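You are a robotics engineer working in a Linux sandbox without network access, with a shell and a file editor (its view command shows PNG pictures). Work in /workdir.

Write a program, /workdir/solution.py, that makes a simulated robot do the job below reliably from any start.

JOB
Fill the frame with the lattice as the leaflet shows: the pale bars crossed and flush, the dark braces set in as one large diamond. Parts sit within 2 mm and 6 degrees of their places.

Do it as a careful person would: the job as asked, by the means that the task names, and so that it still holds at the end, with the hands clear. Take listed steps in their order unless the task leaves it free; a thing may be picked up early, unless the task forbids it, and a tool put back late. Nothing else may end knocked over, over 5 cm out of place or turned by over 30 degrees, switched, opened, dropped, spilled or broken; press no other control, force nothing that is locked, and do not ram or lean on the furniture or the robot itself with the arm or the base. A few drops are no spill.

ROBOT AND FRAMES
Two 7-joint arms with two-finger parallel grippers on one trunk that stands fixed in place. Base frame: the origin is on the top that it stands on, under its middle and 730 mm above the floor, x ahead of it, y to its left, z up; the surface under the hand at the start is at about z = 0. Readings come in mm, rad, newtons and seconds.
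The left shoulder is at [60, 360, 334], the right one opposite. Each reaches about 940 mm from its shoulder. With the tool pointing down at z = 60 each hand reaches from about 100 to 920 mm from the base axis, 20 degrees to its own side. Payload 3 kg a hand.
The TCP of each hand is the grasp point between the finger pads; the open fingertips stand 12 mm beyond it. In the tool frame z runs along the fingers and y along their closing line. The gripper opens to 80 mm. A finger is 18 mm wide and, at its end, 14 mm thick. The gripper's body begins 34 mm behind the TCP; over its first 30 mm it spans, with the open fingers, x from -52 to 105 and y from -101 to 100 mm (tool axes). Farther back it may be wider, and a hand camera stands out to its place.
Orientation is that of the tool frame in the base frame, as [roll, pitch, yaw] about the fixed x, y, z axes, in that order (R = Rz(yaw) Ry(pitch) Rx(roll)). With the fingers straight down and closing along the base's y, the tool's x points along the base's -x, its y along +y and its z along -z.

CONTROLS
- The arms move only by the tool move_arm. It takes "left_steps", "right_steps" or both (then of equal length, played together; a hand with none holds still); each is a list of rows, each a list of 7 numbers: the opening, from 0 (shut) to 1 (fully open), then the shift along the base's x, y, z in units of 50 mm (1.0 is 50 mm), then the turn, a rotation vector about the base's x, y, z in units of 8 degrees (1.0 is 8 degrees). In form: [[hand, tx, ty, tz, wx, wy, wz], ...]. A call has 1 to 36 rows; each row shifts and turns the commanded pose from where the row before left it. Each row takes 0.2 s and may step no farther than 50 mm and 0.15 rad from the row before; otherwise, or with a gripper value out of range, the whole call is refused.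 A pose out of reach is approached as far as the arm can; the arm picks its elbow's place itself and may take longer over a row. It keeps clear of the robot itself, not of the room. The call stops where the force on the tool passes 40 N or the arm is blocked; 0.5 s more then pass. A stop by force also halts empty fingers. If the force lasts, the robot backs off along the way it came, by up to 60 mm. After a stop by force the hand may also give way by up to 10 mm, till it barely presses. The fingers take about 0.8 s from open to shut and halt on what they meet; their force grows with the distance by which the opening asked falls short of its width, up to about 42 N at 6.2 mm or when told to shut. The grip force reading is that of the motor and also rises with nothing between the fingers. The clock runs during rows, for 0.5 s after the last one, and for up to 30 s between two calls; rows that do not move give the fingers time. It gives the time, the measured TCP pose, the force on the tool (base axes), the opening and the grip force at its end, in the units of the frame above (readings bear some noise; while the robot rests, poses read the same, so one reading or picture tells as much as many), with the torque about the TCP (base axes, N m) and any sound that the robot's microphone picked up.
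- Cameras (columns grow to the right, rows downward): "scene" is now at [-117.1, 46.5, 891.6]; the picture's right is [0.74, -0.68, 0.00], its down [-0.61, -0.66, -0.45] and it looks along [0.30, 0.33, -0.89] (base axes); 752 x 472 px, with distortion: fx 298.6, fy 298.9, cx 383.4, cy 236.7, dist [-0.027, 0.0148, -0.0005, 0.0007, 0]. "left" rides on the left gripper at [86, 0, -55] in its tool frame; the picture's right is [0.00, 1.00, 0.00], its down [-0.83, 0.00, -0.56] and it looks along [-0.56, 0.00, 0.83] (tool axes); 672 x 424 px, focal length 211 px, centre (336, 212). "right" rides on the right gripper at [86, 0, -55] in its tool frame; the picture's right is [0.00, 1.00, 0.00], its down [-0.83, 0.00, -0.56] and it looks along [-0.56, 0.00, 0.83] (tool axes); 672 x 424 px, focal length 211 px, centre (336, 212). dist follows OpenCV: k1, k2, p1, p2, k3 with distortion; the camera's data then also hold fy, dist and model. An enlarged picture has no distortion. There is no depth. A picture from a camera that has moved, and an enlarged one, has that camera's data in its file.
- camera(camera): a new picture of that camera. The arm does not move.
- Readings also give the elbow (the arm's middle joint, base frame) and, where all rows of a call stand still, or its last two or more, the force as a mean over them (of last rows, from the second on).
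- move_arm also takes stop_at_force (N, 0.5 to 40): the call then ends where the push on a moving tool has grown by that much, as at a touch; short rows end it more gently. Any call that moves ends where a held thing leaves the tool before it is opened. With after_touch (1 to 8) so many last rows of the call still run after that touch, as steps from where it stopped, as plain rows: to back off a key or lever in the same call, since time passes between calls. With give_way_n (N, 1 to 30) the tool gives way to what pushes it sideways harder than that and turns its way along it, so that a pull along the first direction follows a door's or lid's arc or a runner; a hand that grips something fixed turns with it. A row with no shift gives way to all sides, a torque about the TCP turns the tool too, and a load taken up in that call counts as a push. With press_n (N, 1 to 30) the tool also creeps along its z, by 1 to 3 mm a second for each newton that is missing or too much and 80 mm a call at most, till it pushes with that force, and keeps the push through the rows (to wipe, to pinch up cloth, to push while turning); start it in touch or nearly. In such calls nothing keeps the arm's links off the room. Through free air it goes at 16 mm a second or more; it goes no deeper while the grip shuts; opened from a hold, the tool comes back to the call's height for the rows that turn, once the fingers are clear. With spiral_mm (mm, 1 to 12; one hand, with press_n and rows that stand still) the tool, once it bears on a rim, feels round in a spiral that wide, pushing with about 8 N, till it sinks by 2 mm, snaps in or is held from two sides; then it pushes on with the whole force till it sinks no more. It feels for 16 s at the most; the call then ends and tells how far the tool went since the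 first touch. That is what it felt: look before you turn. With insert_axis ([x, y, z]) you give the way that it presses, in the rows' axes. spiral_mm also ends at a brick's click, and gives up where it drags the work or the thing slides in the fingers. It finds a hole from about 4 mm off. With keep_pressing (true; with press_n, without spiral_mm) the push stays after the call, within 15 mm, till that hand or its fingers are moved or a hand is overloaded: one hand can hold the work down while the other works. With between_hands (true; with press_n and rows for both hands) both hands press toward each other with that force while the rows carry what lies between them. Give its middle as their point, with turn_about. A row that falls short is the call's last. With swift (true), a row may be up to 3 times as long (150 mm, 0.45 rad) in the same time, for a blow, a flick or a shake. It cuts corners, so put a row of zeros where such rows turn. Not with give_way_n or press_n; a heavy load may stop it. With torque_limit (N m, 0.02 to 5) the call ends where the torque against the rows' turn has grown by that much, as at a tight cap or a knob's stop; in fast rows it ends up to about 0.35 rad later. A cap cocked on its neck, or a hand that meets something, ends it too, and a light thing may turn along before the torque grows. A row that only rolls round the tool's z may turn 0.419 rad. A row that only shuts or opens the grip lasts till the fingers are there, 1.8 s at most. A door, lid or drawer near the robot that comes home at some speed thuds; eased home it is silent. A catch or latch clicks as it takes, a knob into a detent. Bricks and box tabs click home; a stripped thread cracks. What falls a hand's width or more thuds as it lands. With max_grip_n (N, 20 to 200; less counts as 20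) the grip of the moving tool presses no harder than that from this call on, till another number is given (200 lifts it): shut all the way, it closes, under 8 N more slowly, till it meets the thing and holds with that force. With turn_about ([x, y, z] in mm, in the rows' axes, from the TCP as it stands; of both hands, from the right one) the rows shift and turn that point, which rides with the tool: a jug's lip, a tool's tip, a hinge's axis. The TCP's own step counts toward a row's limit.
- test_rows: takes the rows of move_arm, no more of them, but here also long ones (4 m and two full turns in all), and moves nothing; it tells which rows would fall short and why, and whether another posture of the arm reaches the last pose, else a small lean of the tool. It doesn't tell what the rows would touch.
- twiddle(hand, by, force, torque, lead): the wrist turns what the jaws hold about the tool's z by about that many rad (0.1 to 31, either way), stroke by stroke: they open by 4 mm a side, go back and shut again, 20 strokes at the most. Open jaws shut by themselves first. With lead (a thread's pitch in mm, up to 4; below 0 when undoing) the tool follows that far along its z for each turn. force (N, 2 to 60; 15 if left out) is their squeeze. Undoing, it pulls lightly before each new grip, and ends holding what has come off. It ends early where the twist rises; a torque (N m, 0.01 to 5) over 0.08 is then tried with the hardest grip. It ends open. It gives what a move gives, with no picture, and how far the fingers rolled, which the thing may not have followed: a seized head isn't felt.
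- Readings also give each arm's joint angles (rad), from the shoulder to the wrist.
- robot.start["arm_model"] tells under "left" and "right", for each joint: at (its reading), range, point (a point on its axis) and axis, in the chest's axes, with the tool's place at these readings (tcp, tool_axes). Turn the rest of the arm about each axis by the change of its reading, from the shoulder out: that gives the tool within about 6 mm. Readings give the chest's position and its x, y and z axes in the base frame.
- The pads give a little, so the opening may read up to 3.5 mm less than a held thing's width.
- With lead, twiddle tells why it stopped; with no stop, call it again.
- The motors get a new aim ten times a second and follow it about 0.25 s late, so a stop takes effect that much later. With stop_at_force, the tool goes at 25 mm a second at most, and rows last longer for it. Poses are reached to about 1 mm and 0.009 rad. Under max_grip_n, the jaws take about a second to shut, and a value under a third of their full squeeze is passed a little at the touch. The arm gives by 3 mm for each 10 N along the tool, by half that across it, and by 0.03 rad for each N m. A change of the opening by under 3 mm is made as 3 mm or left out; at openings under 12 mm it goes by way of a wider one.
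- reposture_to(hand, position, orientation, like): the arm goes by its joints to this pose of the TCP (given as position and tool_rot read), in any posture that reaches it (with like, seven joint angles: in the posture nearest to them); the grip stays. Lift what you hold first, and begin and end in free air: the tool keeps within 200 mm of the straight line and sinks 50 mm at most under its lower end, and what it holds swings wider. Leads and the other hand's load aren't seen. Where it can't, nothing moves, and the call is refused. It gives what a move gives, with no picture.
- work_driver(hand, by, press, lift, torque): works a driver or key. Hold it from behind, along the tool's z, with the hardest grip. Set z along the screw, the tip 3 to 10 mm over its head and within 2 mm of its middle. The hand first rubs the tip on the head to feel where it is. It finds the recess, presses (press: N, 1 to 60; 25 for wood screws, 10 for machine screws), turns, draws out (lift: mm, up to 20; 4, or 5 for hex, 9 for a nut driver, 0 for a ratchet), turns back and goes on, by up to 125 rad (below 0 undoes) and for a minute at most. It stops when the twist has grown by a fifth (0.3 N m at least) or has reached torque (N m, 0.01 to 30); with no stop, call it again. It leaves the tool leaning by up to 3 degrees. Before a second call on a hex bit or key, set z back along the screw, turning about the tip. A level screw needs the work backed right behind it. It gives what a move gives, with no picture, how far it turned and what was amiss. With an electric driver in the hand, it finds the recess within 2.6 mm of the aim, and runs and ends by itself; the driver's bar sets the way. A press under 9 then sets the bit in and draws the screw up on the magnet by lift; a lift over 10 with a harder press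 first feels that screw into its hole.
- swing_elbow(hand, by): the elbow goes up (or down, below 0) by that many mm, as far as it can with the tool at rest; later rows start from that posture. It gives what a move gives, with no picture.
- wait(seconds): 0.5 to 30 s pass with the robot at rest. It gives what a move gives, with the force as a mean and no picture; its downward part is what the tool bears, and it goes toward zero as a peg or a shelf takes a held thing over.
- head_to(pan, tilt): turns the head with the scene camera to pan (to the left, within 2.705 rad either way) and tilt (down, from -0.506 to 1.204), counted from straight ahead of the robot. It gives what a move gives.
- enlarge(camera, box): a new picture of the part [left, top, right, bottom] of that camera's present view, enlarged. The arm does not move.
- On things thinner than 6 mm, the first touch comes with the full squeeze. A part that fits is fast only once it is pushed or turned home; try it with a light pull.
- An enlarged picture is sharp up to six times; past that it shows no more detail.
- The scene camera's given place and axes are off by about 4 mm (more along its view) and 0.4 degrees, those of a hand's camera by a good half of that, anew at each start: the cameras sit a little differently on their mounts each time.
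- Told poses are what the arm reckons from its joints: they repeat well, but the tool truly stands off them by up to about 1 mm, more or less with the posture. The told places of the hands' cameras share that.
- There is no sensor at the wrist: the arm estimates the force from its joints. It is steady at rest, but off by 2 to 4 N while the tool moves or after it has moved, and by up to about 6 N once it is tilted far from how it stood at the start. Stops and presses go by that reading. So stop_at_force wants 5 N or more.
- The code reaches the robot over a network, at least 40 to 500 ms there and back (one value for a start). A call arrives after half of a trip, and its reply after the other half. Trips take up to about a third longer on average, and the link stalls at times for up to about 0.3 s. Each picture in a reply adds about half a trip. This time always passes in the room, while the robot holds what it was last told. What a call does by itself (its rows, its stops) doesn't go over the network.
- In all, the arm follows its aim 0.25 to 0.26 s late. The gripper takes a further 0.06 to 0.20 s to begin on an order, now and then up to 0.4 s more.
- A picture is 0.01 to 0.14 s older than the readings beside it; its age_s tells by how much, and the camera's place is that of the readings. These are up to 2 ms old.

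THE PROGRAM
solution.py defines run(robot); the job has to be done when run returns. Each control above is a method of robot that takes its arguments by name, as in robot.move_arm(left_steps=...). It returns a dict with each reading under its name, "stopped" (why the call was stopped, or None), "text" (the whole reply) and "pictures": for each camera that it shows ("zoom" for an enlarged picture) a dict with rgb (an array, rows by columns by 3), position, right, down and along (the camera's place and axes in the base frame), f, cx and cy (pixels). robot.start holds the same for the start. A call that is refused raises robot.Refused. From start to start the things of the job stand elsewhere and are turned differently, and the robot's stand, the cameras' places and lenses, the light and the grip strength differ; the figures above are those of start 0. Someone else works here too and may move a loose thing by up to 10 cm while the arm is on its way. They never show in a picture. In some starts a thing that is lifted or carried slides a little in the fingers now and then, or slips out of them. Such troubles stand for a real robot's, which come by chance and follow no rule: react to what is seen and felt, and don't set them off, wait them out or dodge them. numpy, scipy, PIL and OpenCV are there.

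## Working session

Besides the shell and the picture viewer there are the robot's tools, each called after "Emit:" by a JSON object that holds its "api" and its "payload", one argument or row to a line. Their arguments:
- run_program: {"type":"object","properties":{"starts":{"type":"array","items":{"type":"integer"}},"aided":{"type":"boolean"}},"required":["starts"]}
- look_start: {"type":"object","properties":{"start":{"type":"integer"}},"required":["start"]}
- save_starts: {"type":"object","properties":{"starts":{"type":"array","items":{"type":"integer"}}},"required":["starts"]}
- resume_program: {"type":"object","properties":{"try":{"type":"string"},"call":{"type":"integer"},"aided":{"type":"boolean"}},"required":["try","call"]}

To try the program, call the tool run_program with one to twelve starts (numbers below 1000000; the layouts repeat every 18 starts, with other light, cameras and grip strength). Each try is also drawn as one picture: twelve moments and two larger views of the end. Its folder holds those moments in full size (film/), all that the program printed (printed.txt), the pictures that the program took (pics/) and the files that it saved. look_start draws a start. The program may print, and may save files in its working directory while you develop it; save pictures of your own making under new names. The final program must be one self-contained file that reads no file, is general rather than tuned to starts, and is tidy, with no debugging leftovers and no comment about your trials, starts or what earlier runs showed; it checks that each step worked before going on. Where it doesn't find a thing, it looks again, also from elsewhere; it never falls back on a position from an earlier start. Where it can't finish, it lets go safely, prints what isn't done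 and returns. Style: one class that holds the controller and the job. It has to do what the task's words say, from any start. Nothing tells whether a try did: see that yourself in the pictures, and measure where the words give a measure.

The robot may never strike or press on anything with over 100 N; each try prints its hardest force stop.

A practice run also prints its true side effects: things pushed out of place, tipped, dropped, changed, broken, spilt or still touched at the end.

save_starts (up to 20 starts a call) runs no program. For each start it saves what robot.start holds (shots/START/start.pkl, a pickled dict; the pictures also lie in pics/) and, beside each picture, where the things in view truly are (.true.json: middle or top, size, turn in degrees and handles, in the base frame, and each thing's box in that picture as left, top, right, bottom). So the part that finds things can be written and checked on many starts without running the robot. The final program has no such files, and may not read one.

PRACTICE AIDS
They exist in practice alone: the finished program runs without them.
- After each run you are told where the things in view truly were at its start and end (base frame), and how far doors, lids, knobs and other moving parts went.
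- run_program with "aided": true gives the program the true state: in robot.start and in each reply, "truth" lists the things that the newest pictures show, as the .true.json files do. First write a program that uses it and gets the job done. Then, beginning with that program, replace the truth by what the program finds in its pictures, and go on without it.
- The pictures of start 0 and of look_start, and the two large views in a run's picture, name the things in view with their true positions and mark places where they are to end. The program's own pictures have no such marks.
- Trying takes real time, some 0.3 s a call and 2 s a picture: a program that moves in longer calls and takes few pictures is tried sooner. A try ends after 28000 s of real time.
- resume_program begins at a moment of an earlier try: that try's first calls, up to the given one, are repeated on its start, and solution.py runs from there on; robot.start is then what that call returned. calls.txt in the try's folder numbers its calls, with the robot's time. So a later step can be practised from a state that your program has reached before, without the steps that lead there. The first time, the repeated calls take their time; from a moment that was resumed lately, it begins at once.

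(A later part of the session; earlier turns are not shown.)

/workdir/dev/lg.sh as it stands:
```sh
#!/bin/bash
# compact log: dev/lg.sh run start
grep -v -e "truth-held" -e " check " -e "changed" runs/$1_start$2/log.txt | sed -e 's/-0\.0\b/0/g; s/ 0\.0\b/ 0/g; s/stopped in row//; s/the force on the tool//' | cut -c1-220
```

Emit:
{"api": "run_program", "payload": {
  "starts": [112,113,114,115,116,117,118,119,120,121,122,123]
}}

```text
start 112: the program ran to its end; ended at 1035 s after 570 calls; force stops 0; side effects: none; picture: runs/039_start112/film.png
truly, at the start (base frame, mm): notched bar middle [188.0, 99.0, 17.0], turned 138.0 degrees; notched bar middle [292.0, 170.0, 19.0], turned -90.0 degrees; notched bar middle [334.0, 170.0, 19.0], turned -90.0 degrees; notched bar middle [376.0, 170.0, 19.0], turned -90.0 degrees; notched bar middle [418.0, 170.0, 19.0], turned -90.0 degrees; notched bar middle [460.0, 170.0, 19.0], turned -90.0 degrees; pointed brace middle [191.0, -49.0, 8.0], turned -86.0 degrees; pointed brace middle [493.0, -301.0, 19.0], turned -67.0 degrees; pointed brace middle [334.0, -265.0, 19.0], turned 112.0 degrees; pointed brace middle [425.0, -248.0, 19.0], turned -88.0 degrees; pointed brace middle [464.0, -481.0, 19.0], turned 24.0 degrees; pointed brace middle [201.0, -361.0, 19.0], turned 137.0 degrees; pointed brace middle [499.0, -433.0, 19.0], turned -166.0 degrees; pointed brace middle [299.0, -348.0, 19.0], turned 117.0 degrees; lattice panel leaflet middle [644.0, -103.0, 133.0], turned -92.0 degrees; lattice frame middle [343.0, -100.0, 20.0], turned -90.0 degrees
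truly, at the end (base frame, mm): notched bar middle [389.0, -100.0, 22.0], turned 90.0 degrees; notched bar middle [343.0, -100.0, 22.0], turned -90.0 degrees; notched bar middle [296.0, -100.0, 22.0], turned -90.0 degrees; notched bar middle [343.0, -146.0, 22.0], turned 0.0 degrees; notched bar middle [343.0, -100.0, 22.0], turned 0.0 degrees; notched bar middle [343.0, -54.0, 22.0], turned 0.0 degrees; pointed brace middle [412.0, -123.0, 22.0], turned -135.0 degrees; pointed brace middle [366.0, -169.0, 22.0], turned 45.0 degrees; pointed brace middle [273.0, -77.0, 22.0], turned 45.0 degrees; pointed brace middle [320.0, -31.0, 22.0], turned -135.0 degrees; pointed brace middle [412.0, -77.0, 22.0], turned 136.0 degrees; pointed brace middle [320.0, -169.0, 22.0], turned 135.0 degrees; pointed brace middle [366.0, -31.0, 22.0], turned -45.0 degrees; pointed brace middle [273.0, -123.0, 22.0], turned 135.0 degrees
Done.

start 113: the program ran to its end; ended at 1060 s after 621 calls; force stops 0; side effects: none; picture: runs/039_start113/film.png
truly, at the start (base frame, mm): notched bar middle [228.0, 246.0, 19.0], turned -75.0 degrees; notched bar middle [292.0, 170.0, 19.0], turned -90.0 degrees; notched bar middle [334.0, 170.0, 19.0], turned -90.0 degrees; notched bar middle [376.0, 170.0, 19.0], turned -90.0 degrees; notched bar middle [418.0, 170.0, 19.0], turned -90.0 degrees; notched bar middle [460.0, 170.0, 19.0], turned -90.0 degrees; pointed brace middle [530.0, -475.0, 3.0], turned -111.0 degrees; pointed brace middle [349.0, -246.0, 19.0], turned -23.0 degrees; pointed brace middle [505.0, -30.0, 19.0], turned 82.0 degrees; pointed brace middle [518.0, -193.0, 8.0], turned -83.0 degrees; pointed brace middle [219.0, -327.0, 19.0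], turned 127.0 degrees; pointed brace middle [285.0, -472.0, 19.0], turned -104.0 degrees; pointed brace middle [349.0, -368.0, 19.0], turned 144.0 degrees; pointed brace middle [211.0, -480.0, 19.0], turned 169.0 degrees; lattice panel leaflet middle [641.0, -22.0, 133.0], turned -90.0 degrees; lattice frame middle [343.0, -100.0, 20.0], turned -90.0 degrees
truly, at the end (base frame, mm): notched bar middle [296.0, -100.0, 22.0], turned -90.0 degrees; notched bar middle [389.0, -100.0, 22.0], turned -90.0 degrees; notched bar middle [343.0, -100.0, 22.0], turned -90.0 degrees; notched bar middle [343.0, -146.0, 22.0], turned 0.0 degrees; notched bar middle [343.0, -100.0, 22.0], turned 0.0 degrees; notched bar middle [343.0, -54.0, 22.0], turned 0.0 degrees; pointed brace middle [320.0, -169.0, 22.0], turned -45.0 degrees; pointed brace middle [273.0, -77.0, 22.0], turned 45.0 degrees; pointed brace middle [412.0, -77.0, 22.0], turned -45.0 degrees; pointed brace middle [366.0, -169.0, 22.0], turned 45.0 degrees; pointed brace middle [273.0, -123.0, 22.0], turned 135.0 degrees; pointed brace middle [366.0, -31.0, 22.0], turned 135.0 degrees; pointed brace middle [320.0, -31.0, 22.0], turned -134.0 degrees; pointed brace middle [412.0, -123.0, 22.0], turned -136.0 degrees
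Done.

start 114: the program ran to its end; ended at 907 s after 525 calls; force stops 0; side effects: none; picture: runs/039_start114/film.png
truly, at the start (base frame, mm): notched bar middle [212.0, 192.0, 19.0], turned 114.0 degrees; notched bar middle [292.0, 170.0, 19.0], turned -90.0 degrees; notched bar middle [506.0, 212.0, 19.0], turned -100.0 degrees; notched bar middle [376.0, 170.0, 19.0], turned -90.0 degrees; notched bar middle [418.0, 170.0, 19.0], turned -90.0 degrees; notched bar middle [460.0, 170.0, 19.0], turned -90.0 degrees; pointed brace middle [275.0, -233.0, 19.0], turned 169.0 degrees; pointed brace middle [403.0, -254.0, 19.0], turned -172.0 degrees; pointed brace middle [497.0, -190.0, 19.0], turned -26.0 degrees; pointed brace middle [470.0, -314.0, 19.0], turned 59.0 degrees; pointed brace middle [190.0, -220.0, 8.0], turned 103.0 degrees; pointed brace middle [203.0, -313.0, 19.0], turned 59.0 degrees; pointed brace middle [261.0, -285.0, 19.0], turned -176.0 degrees; pointed brace middle [363.0, -501.0, 16.0], turned 81.0 degrees; lattice panel leaflet middle [644.0, -172.0, 133.0], turned -91.0 degrees; lattice frame middle [343.0, -100.0, 20.0], turned -90.0 degrees
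truly, at the end (base frame, mm): notched bar middle [390.0, -99.0, 22.0], turned 90.0 degrees; notched bar middle [343.0, -99.0, 22.0], turned -90.0 degrees; notched bar middle [297.0, -99.0, 22.0], turned -90.0 degrees; notched bar middle [343.0, -146.0, 22.0], turned 0.0 degrees; notched bar middle [343.0, -100.0, 22.0], turned 0.0 degrees; notched bar middle [343.0, -53.0, 22.0], turned 0.0 degrees; pointed brace middle [274.0, -122.0, 22.0], turned 135.0 degrees; pointed brace middle [320.0, -30.0, 22.0], turned -135.0 degrees; pointed brace middle [413.0, -76.0, 22.0], turned 135.0 degrees; pointed brace middle [366.0, -30.0, 22.0], turned 135.0 degrees; pointed brace middle [413.0, -123.0, 22.0], turned 45.0 degrees; pointed brace middle [366.0, -169.0, 22.0], turned 44.0 degrees; pointed brace middle [320.0, -169.0, 22.0], turned -45.0 degrees; pointed brace middle [274.0, -76.0, 22.0], turned 45.0 degrees
Done.

start 115: the program ran to its end; ended at 1089 s after 596 calls; force stops 3, the hardest at 40 N; side effects: none; picture: runs/039_start115/film.png
truly, at the start (base frame, mm): notched bar middle [250.0, 470.0, 19.0], turned -90.0 degrees; notched bar middle [292.0, 470.0, 19.0], turned -90.0 degrees; notched bar middle [376.0, 470.0, 19.0], turned -90.0 degrees; notched bar middle [418.0, 470.0, 19.0], turned -90.0 degrees; notched bar middle [460.0, 470.0, 19.0], turned -90.0 degrees; pointed brace middle [238.0, -122.0, 19.0], turned -79.0 degrees; pointed brace middle [326.0, 61.0, 19.0], turned -21.0 degrees; pointed brace middle [498.0, 96.0, 19.0], turned -90.0 degrees; pointed brace middle [465.0, 50.0, 19.0], turned -73.0 degrees; pointed brace middle [197.0, -11.0, 8.0], turned 91.0 degrees; pointed brace middle [192.0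, 89.0, 16.0], turned -1.0 degrees; pointed brace middle [323.0, -201.0, 16.0], turned -92.0 degrees; pointed brace middle [237.0, -209.0, 9.0], turned -121.0 degrees; lattice panel leaflet middle [636.0, 186.0, 133.0], turned -87.0 degrees; lattice panel parts board middle [355.0, 200.0, 8.0], turned -90.0 degrees; lattice frame middle [343.0, 200.0, 20.0], turned -90.0 degrees
truly, at the end (base frame, mm): notched bar middle [343.0, 200.0, 22.0], turned -90.0 degrees; notched bar middle [390.0, 200.0, 22.0], turned -90.0 degrees; notched bar middle [297.0, 200.0, 22.0], turned 90.0 degrees; notched bar middle [343.0, 247.0, 22.0], turned -180.0 degrees; notched bar middle [343.0, 201.0, 22.0], turned -180.0 degrees; notched bar middle [344.0, 154.0, 22.0], turned -180.0 degrees; pointed brace middle [320.0, 270.0, 22.0], turned 45.0 degrees; pointed brace middle [413.0, 224.0, 22.0], turned -45.0 degrees; pointed brace middle [367.0, 131.0, 22.0], turned -135.0 degrees; pointed brace middle [366.0, 270.0, 22.0], turned -45.0 degrees; pointed brace middle [321.0, 131.0, 22.0], turned 135.0 degrees; pointed brace middle [274.0, 223.0, 22.0], turned -135.0 degrees; pointed brace middle [413.0, 178.0, 22.0], turned -135.0 degrees; pointed brace middle [274.0, 177.0, 22.0], turned 135.0 degrees
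Done.

start 116: the program ran to its end; ended at 1100 s after 586 calls; force stops 0; side effects: none; picture: runs/039_start116/film.png
truly, at the start (base frame, mm): notched bar middle [196.0, 231.0, 18.0], turned -127.0 degrees; notched bar middle [292.0, 270.0, 19.0], turned -90.0 degrees; notched bar middle [334.0, 270.0, 19.0], turned -90.0 degrees; notched bar middle [376.0, 270.0, 19.0], turned -90.0 degrees; notched bar middle [418.0, 270.0, 19.0], turned -90.0 degrees; notched bar middle [460.0, 270.0, 19.0], turned -90.0 degrees; pointed brace middle [281.0, -276.0, 19.0], turned 176.0 degrees; pointed brace middle [376.0, -166.0, 19.0], turned 167.0 degrees; pointed brace middle [486.0, -181.0, 19.0], turned -40.0 degrees; pointed brace middle [524.0, -89.0, 3.0], turned 98.0 degrees; pointed brace middle [250.0, -150.0, 19.0], turned 162.0 degrees; pointed brace middle [321.0, -387.0, 19.0], turned -73.0 degrees; pointed brace middle [209.0, -261.0, 19.0], turned 104.0 degrees; pointed brace middle [358.0, -371.0, 19.0], turned 101.0 degrees; lattice panel leaflet middle [651.0, 10.0, 133.0], turned -90.0 degrees; lattice frame middle [343.0, 0.0, 20.0], turned -90.0 degrees
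truly, at the end (base frame, mm): 
Done.

start 117: the program ran to its end; ended at 1191 s after 664 calls; force stops 1, the hardest at 40 N; side effects: none; picture: runs/039_start117/film.png
truly, at the start (base frame, mm): notched bar middle [250.0, 520.0, 19.0], turned -90.0 degrees; notched bar middle [334.0, 520.0, 19.0], turned -90.0 degrees; notched bar middle [376.0, 520.0, 19.0], turned -90.0 degrees; notched bar middle [418.0, 520.0, 19.0], turned -90.0 degrees; notched bar middle [460.0, 520.0, 19.0], turned -90.0 degrees; pointed brace middle [237.0, 64.0, 19.0], turned -70.0 degrees; pointed brace middle [490.0, 229.0, 19.0], turned 96.0 degrees; pointed brace middle [381.0, 45.0, 19.0], turned -90.0 degrees; pointed brace middle [518.0, 29.0, 8.0], turned 79.0 degrees; pointed brace middle [390.0, -138.0, 19.0], turned 77.0 degrees; pointed brace middle [479.0, -125.0, 19.0], turned 168.0 degrees; pointed brace middle [337.0, -39.0, 19.0], turned -14.0 degrees; pointed brace middle [339.0, -88.0, 19.0], turned -9.0 degrees; lattice panel leaflet middle [628.0, 320.0, 133.0], turned -91.0 degrees; lattice frame middle [343.0, 250.0, 20.0], turned -90.0 degrees; lattice panel parts board middle [355.0, 250.0, 8.0], turned -90.0 degrees
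truly, at the end (base frame, mm): notched bar middle [344.0, 250.0, 22.0], turned -90.0 degrees; notched bar middle [297.0, 250.0, 22.0], turned 90.0 degrees; notched bar middle [390.0, 250.0, 22.0], turned -90.0 degrees; notched bar middle [343.0, 296.0, 22.0], turned -180.0 degrees; notched bar middle [344.0, 204.0, 22.0], turned -180.0 degrees; notched bar middle [343.0, 250.0, 22.0], turned -180.0 degrees; pointed brace middle [366.0, 320.0, 22.0], turned -45.0 degrees; pointed brace middle [275.0, 226.0, 22.0], turned -45.0 degrees; pointed brace middle [413.0, 274.0, 22.0], turned -45.0 degrees; pointed brace middle [367.0, 181.0, 22.0], turned 45.0 degrees; pointed brace middle [320.0, 319.0, 22.0], turned -134.0 degrees; pointed brace middle [321.0, 181.0, 22.0], turned -44.0 degrees; pointed brace middle [274.0, 273.0, 22.0], turned -135.0 degrees; pointed brace middle [413.0, 228.0, 22.0], turned 45.0 degrees
Done.

start 118: the program ran to its end; ended at 1393 s after 658 calls; force stops 2, the hardest at 40 N; side effects: none; picture: runs/039_start118/film.png
truly, at the start (base frame, mm): notched bar middle [214.0, 357.0, 19.0], turned 81.0 degrees; notched bar middle [292.0, 370.0, 19.0], turned -90.0 degrees; notched bar middle [334.0, 370.0, 19.0], turned -90.0 degrees; notched bar middle [376.0, 370.0, 19.0], turned -90.0 degrees; notched bar middle [418.0, 370.0, 19.0], turned -90.0 degrees; notched bar middle [460.0, 370.0, 19.0], turned -90.0 degrees; pointed brace middle [278.0, -309.0, 3.0], turned -21.0 degrees; pointed brace middle [323.0, -105.0, 19.0], turned -90.0 degrees; pointed brace middle [476.0, 60.0, 19.0], turned 114.0 degrees; pointed brace middle [436.0, -35.0, 19.0], turned -158.0 degrees; pointed brace middle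 [346.0, -161.0, 19.0], turned -93.0 degrees; pointed brace middle [179.0, -36.0, 3.0], turned -82.0 degrees; pointed brace middle [203.0, -263.0, 19.0], turned 89.0 degrees; pointed brace middle [488.0, -131.0, 19.0], turned 93.0 degrees; lattice panel leaflet middle [630.0, 96.0, 133.0], turned -89.0 degrees; lattice frame middle [343.0, 100.0, 20.0], turned -90.0 degrees
truly, at the end (base frame, mm): notched bar middle [390.0, 101.0, 22.0], turned 90.0 degrees; notched bar middle [298.0, 101.0, 22.0], turned -90.0 degrees; notched bar middle [344.0, 101.0, 22.0], turned -90.0 degrees; notched bar middle [344.0, 147.0, 22.0], turned -180.0 degrees; notched bar middle [344.0, 101.0, 22.0], turned -180.0 degrees; notched bar middle [344.0, 54.0, 22.0], turned -180.0 degrees; pointed brace middle [413.0, 78.0, 22.0], turned -134.0 degrees; pointed brace middle [413.0, 124.0, 22.0], turned -45.0 degrees; pointed brace middle [367.0, 32.0, 22.0], turned -135.0 degrees; pointed brace middle [274.0, 124.0, 22.0], turned -135.0 degrees; pointed brace middle [367.0, 170.0, 22.0], turned -45.0 degrees; pointed brace middle [275.0, 78.0, 22.0], turned -45.0 degrees; pointed brace middle [321.0, 170.0, 22.0], turned 45.0 degrees; pointed brace middle [321.0, 32.0, 22.0], turned -44.0 degrees
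Done.

start 119: the program ran to its end; ended at 1181 s after 692 calls; force stops 0; side effects: none; picture: runs/039_start119/film.png
truly, at the start (base frame, mm): notched bar middle [186.0, 294.0, 10.0], turned 73.0 degrees; notched bar middle [292.0, 270.0, 19.0], turned -90.0 degrees; notched bar middle [334.0, 270.0, 19.0], turned -90.0 degrees; notched bar middle [376.0, 270.0, 19.0], turned -90.0 degrees; notched bar middle [418.0, 270.0, 19.0], turned -90.0 degrees; notched bar middle [460.0, 270.0, 19.0], turned -90.0 degrees; pointed brace middle [323.0, -403.0, 15.0], turned 95.0 degrees; pointed brace middle [369.0, -152.0, 19.0], turned -169.0 degrees; pointed brace middle [525.0, -200.0, 3.0], turned 96.0 degrees; pointed brace middle [503.0, -68.0, 19.0], turned 70.0 degrees; pointed brace middle [407.0, -386.0, 19.0], turned 5.0 degrees; pointed brace middle [247.0, -388.0, 19.0], turned 41.0 degrees; pointed brace middle [268.0, -168.0, 19.0], turned -121.0 degrees; pointed brace middle [302.0, -247.0, 19.0], turned -155.0 degrees; lattice panel leaflet middle [640.0, 0.0, 133.0], turned -90.0 degrees; lattice frame middle [343.0, 0.0, 20.0], turned -90.0 degrees
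truly, at the end (base frame, mm): notched bar middle [389.0, 0.0, 22.0], turned 90.0 degrees; notched bar middle [342.0, 0.0, 22.0], turned -90.0 degrees; notched bar middle [296.0, 0.0, 22.0], turned -90.0 degrees; notched bar middle [343.0, -47.0, 22.0], turned 0.0 degrees; notched bar middle [343.0, 0.0, 22.0], turned 0.0 degrees; notched bar middle [343.0, 46.0, 22.0], turned -180.0 degrees; pointed brace middle [319.0, -70.0, 22.0], turned -45.0 degrees; pointed brace middle [273.0, 23.0, 22.0], turned -135.0 degrees; pointed brace middle [412.0, -23.0, 22.0], turned -136.0 degrees; pointed brace middle [365.0, -70.0, 22.0], turned -135.0 degrees; pointed brace middle [319.0, 69.0, 22.0], turned 45.0 degrees; pointed brace middle [273.0, -23.0, 22.0], turned -45.0 degrees; pointed brace middle [366.0, 69.0, 22.0], turned -45.0 degrees; pointed brace middle [412.0, 23.0, 22.0], turned -45.0 degrees
Done.

start 120: the program ran to its end; ended at 923 s after 543 calls; force stops 0; side effects: none; picture: runs/039_start120/film.png
truly, at the start (base frame, mm): notched bar middle [191.0, 107.0, 17.0], turned 134.0 degrees; notched bar middle [292.0, 170.0, 19.0], turned -90.0 degrees; notched bar middle [502.0, 227.0, 19.0], turned 78.0 degrees; notched bar middle [376.0, 170.0, 19.0], turned -90.0 degrees; notched bar middle [418.0, 170.0, 19.0], turned -90.0 degrees; notched bar middle [460.0, 170.0, 19.0], turned -90.0 degrees; pointed brace middle [266.0, -437.0, 19.0], turned -163.0 degrees; pointed brace middle [331.0, -249.0, 19.0], turned 0.0 degrees; pointed brace middle [499.0, -170.0, 19.0], turned 146.0 degrees; pointed brace middle [478.0, -301.0, 19.0], turned -30.0 degrees; pointed brace middle [246.0, -374.0, 19.0], turned -147.0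 degrees; pointed brace middle [292.0, -496.0, 17.0], turned 89.0 degrees; pointed brace middle [491.0, -422.0, 19.0], turned 123.0 degrees; pointed brace middle [442.0, -488.0, 19.0], turned 140.0 degrees; lattice panel leaflet middle [651.0, -81.0, 133.0], turned -89.0 degrees; split spindle middle [316.0, -685.0, 82.0], turned 10.0 degrees
truly, at the end (base frame, mm): notched bar middle [389.0, -99.0, 22.0], turned 90.0 degrees; notched bar middle [343.0, -99.0, 22.0], turned -90.0 degrees; notched bar middle [296.0, -100.0, 22.0], turned 90.0 degrees; notched bar middle [343.0, -146.0, 22.0], turned 0.0 degrees; notched bar middle [343.0, -100.0, 22.0], turned 0.0 degrees; notched bar middle [343.0, -53.0, 22.0], turned 0.0 degrees; pointed brace middle [320.0, -169.0, 22.0], turned 135.0 degrees; pointed brace middle [366.0, -169.0, 22.0], turned 45.0 degrees; pointed brace middle [273.0, -77.0, 22.0], turned -135.0 degrees; pointed brace middle [412.0, -76.0, 22.0], turned 135.0 degrees; pointed brace middle [273.0, -123.0, 22.0], turned -45.0 degrees; pointed brace middle [412.0, -123.0, 22.0], turned -135.0 degrees; pointed brace middle [366.0, -30.0, 22.0], turned 135.0 degrees; pointed brace middle [320.0, -30.0, 22.0], turned -135.0 degrees
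Done.

start 121: the program ran to its end; ended at 2298 s after 1477 calls; force stops 4, the hardest at 40 N; side effects: none; picture: runs/039_start121/film.png
truly, at the start (base frame, mm): notched bar middle [242.0, 620.0, 19.0], turned -90.0 degrees; notched bar middle [284.0, 620.0, 19.0], turned -90.0 degrees; notched bar middle [326.0, 620.0, 19.0], turned -90.0 degrees; notched bar middle [368.0, 620.0, 19.0], turned -90.0 degrees; notched bar middle [410.0, 620.0, 19.0], turned -90.0 degrees; pointed brace middle [429.0, 67.0, 19.0], turned -45.0 degrees; pointed brace middle [482.0, 367.0, 3.0], turned -107.0 degrees; pointed brace middle [445.0, 176.0, 19.0], turned 23.0 degrees; pointed brace middle [308.0, 212.0, 19.0], turned 164.0 degrees; pointed brace middle [151.0, 12.0, 19.0], turned -146.0 degrees; pointed brace middle [185.0, 116.0, 19.0], turned 176.0 degrees; pointed brace middle [166.0, 79.0, 19.0], turned 148.0 degrees; pointed brace middle [288.0, 80.0, 19.0], turned 143.0 degrees; lattice panel leaflet middle [593.0, 377.0, 133.0], turned -89.0 degrees; lattice frame middle [293.0, 350.0, 20.0], turned -90.0 degrees; lattice panel parts board middle [305.0, 350.0, 8.0], turned -90.0 degrees
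truly, at the end (base frame, mm): notched bar middle [246.0, 350.0, 22.0], turned -90.0 degrees; notched bar middle [293.0, 350.0, 22.0], turned 90.0 degrees; notched bar middle [339.0, 350.0, 22.0], turned -90.0 degrees; notched bar middle [293.0, 304.0, 22.0], turned 180.0 degrees; notched bar middle [293.0, 350.0, 22.0], turned 180.0 degrees; notched bar middle [293.0, 397.0, 22.0], turned 180.0 degrees; pointed brace middle [316.0, 281.0, 22.0], turned -136.0 degrees; pointed brace middle [474.0, 275.0, 3.0], turned -97.0 degrees; pointed brace middle [362.0, 327.0, 22.0], turned 45.0 degrees; pointed brace middle [316.0, 419.0, 22.0], turned 135.0 degrees; pointed brace middle [223.0, 373.0, 22.0], turned -135.0 degrees; pointed brace middle [269.0, 281.0, 22.0], turned 135.0 degrees; pointed brace middle [270.0, 419.0, 22.0], turned -135.0 degrees; pointed brace middle [362.0, 373.0, 22.0], turned 135.0 degrees
Not done: 0 bars and 1 braces are not in.

start 122: the program ran to its end; ended at 1134 s after 616 calls; force stops 0; side effects: none; picture: runs/039_start122/film.png
truly, at the start (base frame, mm): notched bar middle [201.0, 279.0, 19.0], turned 92.0 degrees; notched bar middle [292.0, 270.0, 19.0], turned -90.0 degrees; notched bar middle [334.0, 270.0, 19.0], turned -90.0 degrees; notched bar middle [376.0, 270.0, 19.0], turned -90.0 degrees; notched bar middle [418.0, 270.0, 19.0], turned -90.0 degrees; notched bar middle [460.0, 270.0, 19.0], turned -90.0 degrees; pointed brace middle [249.0, -385.0, 19.0], turned 139.0 degrees; pointed brace middle [506.0, 19.0, 19.0], turned 133.0 degrees; pointed brace middle [495.0, -194.0, 19.0], turned 153.0 degrees; pointed brace middle [491.0, -74.0, 19.0], turned -164.0 degrees; pointed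 brace middle [327.0, -338.0, 19.0], turned 28.0 degrees; pointed brace middle [539.0, -234.0, 3.0], turned 111.0 degrees; pointed brace middle [188.0, -144.0, 9.0], turned -138.0 degrees; pointed brace middle [315.0, -165.0, 19.0], turned 68.0 degrees; lattice panel leaflet middle [640.0, 0.0, 133.0], turned -90.0 degrees; lattice frame middle [343.0, 0.0, 20.0], turned -90.0 degrees
truly, at the end (base frame, mm): notched bar middle [389.0, 0.0, 22.0], turned 90.0 degrees; notched bar middle [343.0, 0.0, 22.0], turned -90.0 degrees; notched bar middle [296.0, 0.0, 22.0], turned -90.0 degrees; notched bar middle [343.0, -46.0, 22.0], turned 0.0 degrees; notched bar middle [343.0, 0.0, 22.0], turned 0.0 degrees; notched bar middle [343.0, 46.0, 22.0], turned 180.0 degrees; pointed brace middle [273.0, -23.0, 22.0], turned 135.0 degrees; pointed brace middle [319.0, -70.0, 22.0], turned -45.0 degrees; pointed brace middle [273.0, 23.0, 22.0], turned 45.0 degrees; pointed brace middle [320.0, 69.0, 22.0], turned -135.0 degrees; pointed brace middle [412.0, 23.0, 22.0], turned 135.0 degrees; pointed brace middle [366.0, -69.0, 22.0], turned -135.0 degrees; pointed brace middle [412.0, -23.0, 22.0], turned -136.0 degrees; pointed brace middle [366.0, 69.0, 22.0], turned 135.0 degrees
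Done.

start 123: the program ran to its end; ended at 1089 s after 626 calls; force stops 0; side effects: none; picture: runs/039_start123/film.png
truly, at the start (base frame, mm): notched bar middle [250.0, 370.0, 19.0], turned -90.0 degrees; notched bar middle [195.0, 356.0, 8.0], turned -91.0 degrees; notched bar middle [334.0, 370.0, 19.0], turned -90.0 degrees; notched bar middle [376.0, 370.0, 19.0], turned -90.0 degrees; notched bar middle [418.0, 370.0, 19.0], turned -90.0 degrees; notched bar middle [460.0, 370.0, 19.0], turned -90.0 degrees; pointed brace middle [189.0, 40.0, 8.0], turned -97.0 degrees; pointed brace middle [477.0, -84.0, 19.0], turned 59.0 degrees; pointed brace middle [326.0, -67.0, 19.0], turned -27.0 degrees; pointed brace middle [492.0, 95.0, 19.0], turned -118.0 degrees; pointed brace middle [486.0, -256.0, 19.0], turned -113.0 degrees; pointed brace middle [534.0, -174.0, 3.0], turned 52.0 degrees; pointed brace middle [178.0, -233.0, 3.0], turned 111.0 degrees; pointed brace middle [310.0, -262.0, 19.0], turned -117.0 degrees; lattice panel leaflet middle [639.0, 132.0, 133.0], turned -90.0 degrees; lattice frame middle [343.0, 100.0, 20.0], turned -90.0 degrees
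truly, at the end (base frame, mm): notched bar middle [390.0, 101.0, 22.0], turned -90.0 degrees; notched bar middle [344.0, 101.0, 22.0], turned 90.0 degrees; notched bar middle [297.0, 101.0, 22.0], turned -90.0 degrees; notched bar middle [344.0, 147.0, 22.0], turned -180.0 degrees; notched bar middle [344.0, 101.0, 22.0], turned -180.0 degrees; notched bar middle [344.0, 54.0, 22.0], turned -180.0 degrees; pointed brace middle [321.0, 31.0, 22.0], turned -45.0 degrees; pointed brace middle [320.0, 170.0, 22.0], turned 45.0 degrees; pointed brace middle [413.0, 124.0, 22.0], turned -45.0 degrees; pointed brace middle [367.0, 31.0, 22.0], turned -135.0 degrees; pointed brace middle [274.0, 124.0, 22.0], turned -135.0 degrees; pointed brace middle [413.0, 78.0, 22.0], turned -134.0 degrees; pointed brace middle [275.0, 77.0, 22.0], turned -45.0 degrees; pointed brace middle [367.0, 170.0, 22.0], turned -45.0 degrees
Done.
```

```bash
cd /workdir && dev/lg.sh 039 121 | tail -n +60 | cut -c1-170 | tail -120
```

```text
 806 #40 insert -0.10 [0.1 -0.3 0.1 -0.1 -0.2 0.1] (-0.60 1.00 -1.50) 8.43
 830 #40 press 0.10 -0.19 right 7.99 [272.6 424.0] [272.6 452.7]
 830 #40 plan (left brace [444.9 175.6 19.0 0 0 22.8] 448 1.72)
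 833 #40    stop right None [47.0 181.8 -69.4] (-1.40 -0.30 -1.90)
 842 #41 look brace [0.8 0.5 0 0 0 0] 0.96
 854 #41 level -0.12 (1.30 0.20 1.50)
 855 #42 measure [-0.1 0.6 0.2 -0.1 0 -0.2] [-0.5 0.1 0 0.1 0 -0.1] 0.58 1.00
 859 #42 insert -0.61 [-0.3 -0.1 0.5 -0.2 0.3 0.2] (1.00 0.60 1.40) 8.13
 880 #42 press -0.30 0.02 left 3.36 [358.0 322.7] [386.7 322.7]
 880 #42 plan (right brace [185.0 115.9 19.0 0 0 175.9] 0 2.01)
 892 #43 look brace [0.0 -0.4 0 0 0 0.5] 0.97
 904 #43 level -0.30 (-1.40 -0.30 -0.10)
 906 #44 measure [-0.7 0.6 0.3 0.2 0 -0.1] [-0.4 -0.4 0 0 0 0.1] 0.79 1.00
 910 #44 insert -0.12 [-0.2 -0.4 0.1 0 -0.1 -0.2] (-0.20 -0.10 -1.00) 7.99
 932 #44 press 0.00 0.10 right 3.65 [270.4 281.1] [270.4 252.5]
 932 #44 plan (right brace [429.4 67.3 19.0 0 0 135.7] 0 2.38)
 935 #45 look brace [0.3 -0.3 0 0 0 -0.1] 0.97
 948 #45 level -0.10 (-0.80 -0.10 -0.30)
 949 #46 measure [-0.1 0.5 0.3 0 -0.1 0.1] [1.1 -0.3 0 0 0 0.1] 0.75 1.00
 953 #46 insert -0.16 [0.1 0.2 0.2 0 0.1 -0.1] (0.00 0.20 -0.80) 8.31
 976 #46 press 0.20 -0.10 right 3.85 [316.6 281.2] [316.7 252.5]
 976 #46 plan None
1003 #46 rub 0.01 [0.6 -0.4 -0.1] (3.50 3.20 5.50)
1042 #56 frame [-0.5 -0.1 0.7 -0.1 -0.3 -0.2]
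1042 #56 survey (0 1) [293.4 350.5 0 0 0 0.1]
1042 #56 plan None
1064 #56 rub 0.41 [1.0 -0.1 -0.5] (3.50 0.60 6.10)
1104 #66 frame [-0.5 0 1.0 -0.1 -0.3 -0.3]
1104 #66 survey (0 1) [293.4 350.5 0 0 0 0.1]
1104 #66 plan None
1125 #66 rub 0.31 [0 -0.1 -0.3] (4.80 0.70 4.80)
1166 #76 frame [-0.6 0 0.6 -0.2 -0.4 -0.3]
1166 #76 survey (0 1) [293.4 350.5 0 0 0 0.1]
1166 #76 plan None
1186 #76 rub 0.21 [0.1 0 -0.1] (3.40 0.60 5.20)
1224 #86 frame [-0.6 0 0.6 0 -0.2 -0.3]
1224 #86 survey (0 1) [293.4 350.5 0 0 0 0.1]
1224 #86 plan None
1242 #86    stop left row 10 (left hand): F passed its l [2.4 4.4 -0.2] (2.30 -0.10 1.70)
1242 #86 rub 0.31 [2.4 4.4 -0.2] (2.30 -0.10 1.70)
1280 #96 frame [-0.3 0.2 0.9 -0.1 -0.3 -0.2]
1280 #96 survey (0 1) [293.4 350.5 0 0 0 0.1]
1280 #96 plan None
1301 #96 rub 0.11 [0.6 0 -0.4] (4.40 0.70 5.00)
1339 #106 frame [-0.6 -0.1 0.3 0.1 -0.2 -0.3]
1339 #106 survey (0 1) [293.4 350.5 0 0 0 0.1]
1339 #106 plan None
1359 #106 rub 0.12 [0.5 0 0] (3.60 1.70 5.00)
1398 #116 frame [-0.6 0.2 0.5 -0.1 -0.2 -0.2]
1398 #116 survey (0 1) [293.4 350.5 0 0 0 0.1]
1398 #116 plan None
1418 #116 rub 0.02 [1.3 0.5 0] (4.70 2.10 7.10)
1458 #126 frame [-0.5 -0.1 0.9 0 -0.3 -0.3]
1458 #126 survey (0 1) [293.4 350.5 0 0 0 0.1]
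1458 #126 plan None
1478 #126 rub 0.12 [1.4 1.3 0.3] (3.20 2.60 7.50)
1517 #136 frame [-0.6 0 0.7 -0.1 -0.3 -0.3]
1517 #136 survey (0 1) [293.4 350.5 0 0 0 0.1]
1517 #136 plan None
1537 #136 rub 0.12 [0.5 0.2 0.1] (2.30 1.00 5.40)
1576 #146 frame [-0.3 -0.1 0.7 -0.1 -0.2 -0.3]
1576 #146 survey (0 1) [293.4 350.5 0 0 0 0.1]
1576 #146 plan None
1597 #146 rub 0.12 [1.0 0.6 -0.2] (1.20 1.50 7.10)
1636 #156 frame [-0.6 -0.1 0.4 -0.2 -0.2 -0.2]
1636 #156 survey (0 1) [293.4 350.5 0 0 0 0.1]
1636 #156 plan None
1657 #156 rub 0.32 [1.2 0.6 -0.3] (3.40 1.60 6.00)
1697 #166 frame [-0.8 -0.2 0.6 0.1 -0.3 -0.3]
1697 #166 survey (0 1) [293.4 350.5 0 0 0 0.1]
1697 #166 plan None
1717 #166 rub 0.32 [0.4 0.3 -0.5] (1.30 1.80 6.40)
1756 #176 frame [-0.7 0 0.4 -0.1 -0.3 -0.3]
1756 #176 survey (0 1) [293.4 350.5 0 0 0 0.1]
1756 #176 plan None
1776 #176 rub 0.12 [0.6 1.2 -0.1] (1.40 2.70 9.90)
1814 #186 frame [-0.5 -0.2 0.5 -0.1 -0.3 -0.3]
1814 #186 survey (0 1) [293.4 350.5 0 0 0 0.1]
1814 #186 plan None
1834 #186 rub 0.32 [0.3 0.7 -0.3] (1.80 3.90 9.60)
1872 #196 frame [-0.5 0.1 0.6 -0.1 -0.4 -0.3]
1872 #196 survey (0 1) [293.4 350.5 0 0 0 0.1]
1872 #196 plan None
1893 #196 rub 0.22 [0.3 0.8 -0.1] (0.40 2.20 8.80)
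1932 #206 frame [-0.6 -0.2 0.7 -0.1 -0.2 -0.3]
1932 #206 survey (0 1) [293.4 350.5 0 0 0 0.1]
1932 #206 plan None
1948 #206    stop left row 8 (left hand): F passed its li [-0.1 -0.2 8.4] (1.30 0.20 0.60)
1951 #206 rub 0.42 [0.1 -0.3 -0.2] (1.90 1.60 7.10)
1990 #216 frame [-0.5 -0.1 0.7 -0.1 -0.4 -0.3]
1990 #216 survey (0 1) [293.4 350.5 0 0 0 0.1]
1990 #216 plan None
2010 #216 rub 0.32 [0.0 0.1 -0.5] (1.70 2.30 5.70)
2049 #226 frame [-0.7 0 0.7 0.2 -0.3 -0.3]
2049 #226 survey (0 1) [293.4 350.5 0 0 0 0.1]
2049 #226 plan None
2070 #226 rub 0.42 [0.4 1.2 -0.4] (1.30 2.30 6.00)
2108 #236 frame [-0.5 0.1 0.6 -0.1 -0.3 -0.3]
2108 #236 survey (0 1) [293.4 350.5 0 0 0 0.1]
2108 #236 plan None
2124 #236    stop left row 8 (left hand): F passed its li [0.5 -0.1 8.5] (2.70 -0.20 0.00)
2127 #236 rub 0.52 [1.3 0.7 -0.3] (3.40 2.00 7.40)
2166 #246 frame [-0.5 0 0.8 0 -0.3 -0.3]
2166 #246 survey (0 1) [293.4 350.5 0 0 0 0.1]
2166 #246 plan (left brace [474.1 273.8 2.5 72.2 64.5 64.5] 431 71.18)
2179 #247 look brace [0.4 0 -0.4 0 -0.3 0] 0.81
2185 #247 lost 0.00 57.00 [482.7 273.0 19.2]
Looking again: the left hand does not hold its brace.
2224 #257 frame [-0.6 -0.1 0.5 -0.1 -0.2 -0.2]
2224 #257 survey (0 1) [293.4 350.5 0 0 0 0.1]
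2224 #257 plan (left brace [474.2 273.0 2.5 72.8 63.5 63.5] 431 71.18)
2235 #258 look brace [0.7 0 -0.4 0 -0.3 0] 0.80
Looking again: the fingers met something above a brace.
2274 #266 frame [-0.9 -0.1 0.4 0 -0.3 -0.3]
2274 #266 survey (0 1) [293.4 350.5 0 0 0 0.1]
2274 #266 plan (left brace [474.1 273.4 2.5 72.8 63.5 63.5] 431 71.18)
2284 #267 look brace [0.2 0 0 0 -0.1 0] 0.82
2291 #267 lost 0.00 57.00 [482.9 272.2 19.2]
Looking again: the left hand does not hold its brace.
Not done: 0 bars and 1 braces are not in.
```

View /workdir/runs/039_start121/film.png

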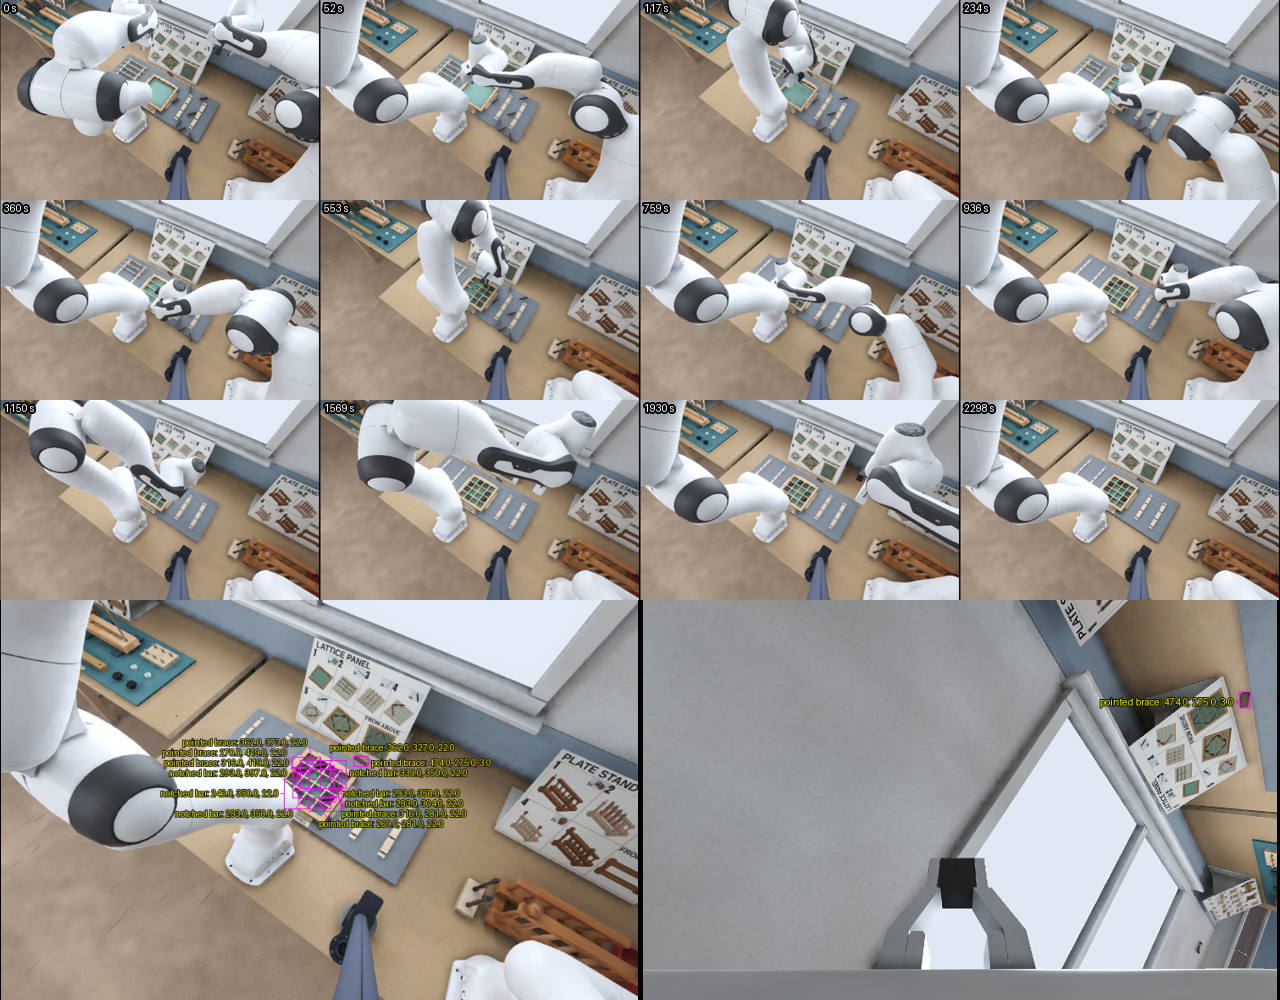

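```bash
cd /workdir && cat dev/v.py dev/lib.py dev/t_plan.py && python3 dev/v.py 039_start121 53 54 247 258
```

```text
import sys; sys.path.insert(0,'/workdir/dev')
from lib import *
run=sys.argv[1]; ims=[]
for n in sys.argv[2:]:
    J,v,d=shot(run,int(n)); ims.append(v.rgb)
sheet(ims,2 if len(ims)>1 else 1,640)
import sys,pickle,time,numpy as np,json,glob,re,importlib
sys.path.insert(0,'/workdir')
np.set_printoptions(suppress=True,precision=2,linewidth=170)
from main import *
from PIL import Image, ImageDraw
def sheet(ims,cols,w=None,name='/tmp/a.png'):
    ims=[Image.fromarray(np.uint8(np.clip(i,0,255))).convert('RGB') for i in ims]
    if w: ims=[i.resize((w,int(i.height*w/i.width)),Image.LANCZOS) for i in ims]
    W=max(i.width for i in ims); H=max(i.height for i in ims)
    im=Image.new('RGB',(cols*W,-(-len(ims)//cols)*H))
    for k,i in enumerate(ims): im.paste(i,((k%cols)*W,(k//cols)*H))
    im.save(name)
def load(s,run=None):
    run=run or ('015' if s in (0,1,2,5,7,11,14,15,16) else '017')
    st=pickle.load(open(f'/workdir/shots/{s%18}/start.pkl','rb'))
    J=LatticeJob(SimpleNamespace(start=st))
    D=pickle.load(open(f'/workdir/runs/{run}_start{s}/data.pkl','rb'))
    for d in D: d['view']=J.as_view(d['hand'],d['pic'],d['tool'])
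    T={(t['name'],tuple(t['centre'])):t for d in D for t in (d['truth'] or [])}
    return J,D,list(T.values())
def calibrated(s,run=None):
    J,D,T=load(s,run)
    J.frame=J.spot_frame(D[0]['view'])
    for h in HANDS: J.fit_mount([d['view'] for d in D if d['tag']=='cal' and d['hand']==h])
    return J,D,T
def hullmask(J,v,pose,half,shrink=0):
    P=J.project(v,carry(pose,grid(*[(-a,a) for a in half])))
    m=np.zeros(v.rgb.shape[:2],np.uint8)
    cv2.fillConvexPoly(m,np.int32(cv2.convexHull(np.float32(P))*16),1,shift=4)
    if shrink>0: m=cv2.erode(m,np.ones((2*shrink+1,)*2,np.uint8))
    if shrink<0: m=cv2.dilate(m,np.ones((-2*shrink+1,)*2,np.uint8))
    return m>0
def draw(J,v,parts,rgb=None):
    im=np.uint8((v.rgb if rgb is None else rgb).clip(0,255)).copy()
    for kind,pose in parts:
        try: P=J.project(v,carry(pose,J.outline(v,kind,pose,kind=='brace')[0]))
        except Exception: continue
        for u,w in P.round().astype(int):
            if 0<=u<im.shape[1] and 0<=w<im.shape[0]: im[w,u]=(255,0,0) if kind=='bar' else (0,255,0)
    return im
def desc(p):
    return np.r_[p[:3,3],heading(p[:2,0]),math.degrees(math.asin(p[2,0])),math.degrees(math.atan2(p[2,1],p[2,2]))].round(1)
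def shot(run,n):
    d=pickle.load(open((glob.glob(f'/workdir/runs/{run}/v{n:03d}.pkl')+glob.glob(f'/workdir/runs/{run}*/v{n:03d}.pkl'))[0],'rb')); d['pic']['rgb']=cv2.imdecode(d['png'],1)
    global _J
    if '_J' not in globals(): _J=LatticeJob(SimpleNamespace(start=pickle.load(open('/workdir/shots/0/start.pkl','rb'))))
    J=_J; J.__dict__.update(d['job'])
    if J.leaflet_foot is not None: J.draw_ground()
    v=J.as_view(d['hand'],d['pic'],d['tool']); J.photo=lambda *a,**k:v
    return J,v,d
def dots(im,P,c):
    for u,w in np.round(P).astype(int):
        if 0<=u<im.shape[1] and 0<=w<im.shape[0]: im[w,u]=c
    return im
exec(open('/workdir/dev/lib.py').read())
class Sim(LatticeJob):
    def sim(self):
        out=[]
        for step in (2,3,4,5):
            for _ in range(12):
                places=[p for p in self.places if p.step==step and not p.done]
                if not places: break
                plan=self.plan([p for p in self.parts if self.suits(p,places[0])],places)
                if plan is None:
                    ps=[p for p in self.parts if self.suits(p,places[0])]
                    part=ps[0]; self.parts.remove(part); self.draw_parts(); t0=time.time(); r=self.slide(part,places); self.parts.append(part)
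                    if r:
                        mv=r[2]@inverse(r[1]); c=shift(*part.pose[:3,3]); w=unscrew(inverse(c)@mv@c); part.pose=c@screw(w*.7)@inverse(c)@part.pose; self.draw_parts()
                        out.append('DRAG(%s %s at %s %.0fs)'%(r[0],w[[0,1,5]].round(),r[1][:3,3].round(),time.time()-t0)); continue
                    out.append('\n   NOPLAN %s\n'%[desc(p.pose).tolist() for p in ps]); places[0].done=True; self.parts.remove(ps[0]); self.draw_ground(); continue
                h,part=plan.hand,plan.part; flat=self.lies_flat(part.pose); t=self.grips[part.kind,flat]
                (pose,),_,(rise,)=self.grasps(h,part,[plan.row]); seat=self.seat(part.pose)
                slid=unscrew(inverse(pose)@seat@t.approach[plan.row])
                held=self.held[h]=SimpleNamespace(kind=part.kind,flat=flat,width=t.width[plan.row],pose=inverse(seat)@part.pose,seat=screw(slid*[1,0,1,0,1,0])@inverse(t.grip[plan.row]),square=t.skew[plan.row]==0)
                self.aim[h]=pose; self.parts.remove(part); self.draw_parts()
                g=t.grip[plan.row]; s='%s%s%.0f'%(h[0],'F' if flat else '',plan.cost)
                if plan.cost>6: s+='[%d,%d %s p%d k%d r%.0f]'%(*part.pose[:2,3],'end' if held.width>50 else 's%d'%(g@[0,0,12,1])[0],math.degrees(math.acos(-g[2,2]))+.5,t.skew[plan.row],rise)
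                if flat:
                    m=self.meeting(h,places[0])
                    if m:
                        give,take,roll=m; self.held[h]=None; h=HANDS[h=='left']; self.aim[h]=take
                        held=self.held[h]=SimpleNamespace(kind=held.kind,flat=False,width=THICK,seat=inverse(take)@give@held.seat@turn(x=roll),pose=turn(x=-roll)@held.pose,square=False); s+='>HO'
                (c,),((place,target),)=self.insertions(h,places,inverse(held.seat)[None])
                if c<np.inf and held.square and not held.flat: place.done=True; self.draw_ground()
                else:
                    p=self.resting_place(h,places)
                    if p is None: out.append(s+'>NOSPOT'); places[0].done=True; self.held[h]=None; continue
                    self.parts.append(SimpleNamespace(kind=held.kind,pose=p@held.seat@held.pose,tries=0)); self.draw_parts(); s+='>(%d,%d)'%tuple(p[:2,3])
                self.held[h]=None; out.append(s)
            out.append('|')
        return ' '.join(out)
def job(s,cls=Sim):
    J=cls(SimpleNamespace(start=pickle.load(open(f'/workdir/shots/{s}/start.pkl','rb'))))
    J.__dict__.update(pickle.load(open(f'/tmp/job{s}.pkl','rb'))); J.draw_ground(); return J
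if __name__=='__main__':
  for s in [int(a) for a in sys.argv[1:]] or range(18):
    J=job(s); t0=time.time(); r=J.sim(); print(s,'%.0fs'%(time.time()-t0),r,flush=True)
```

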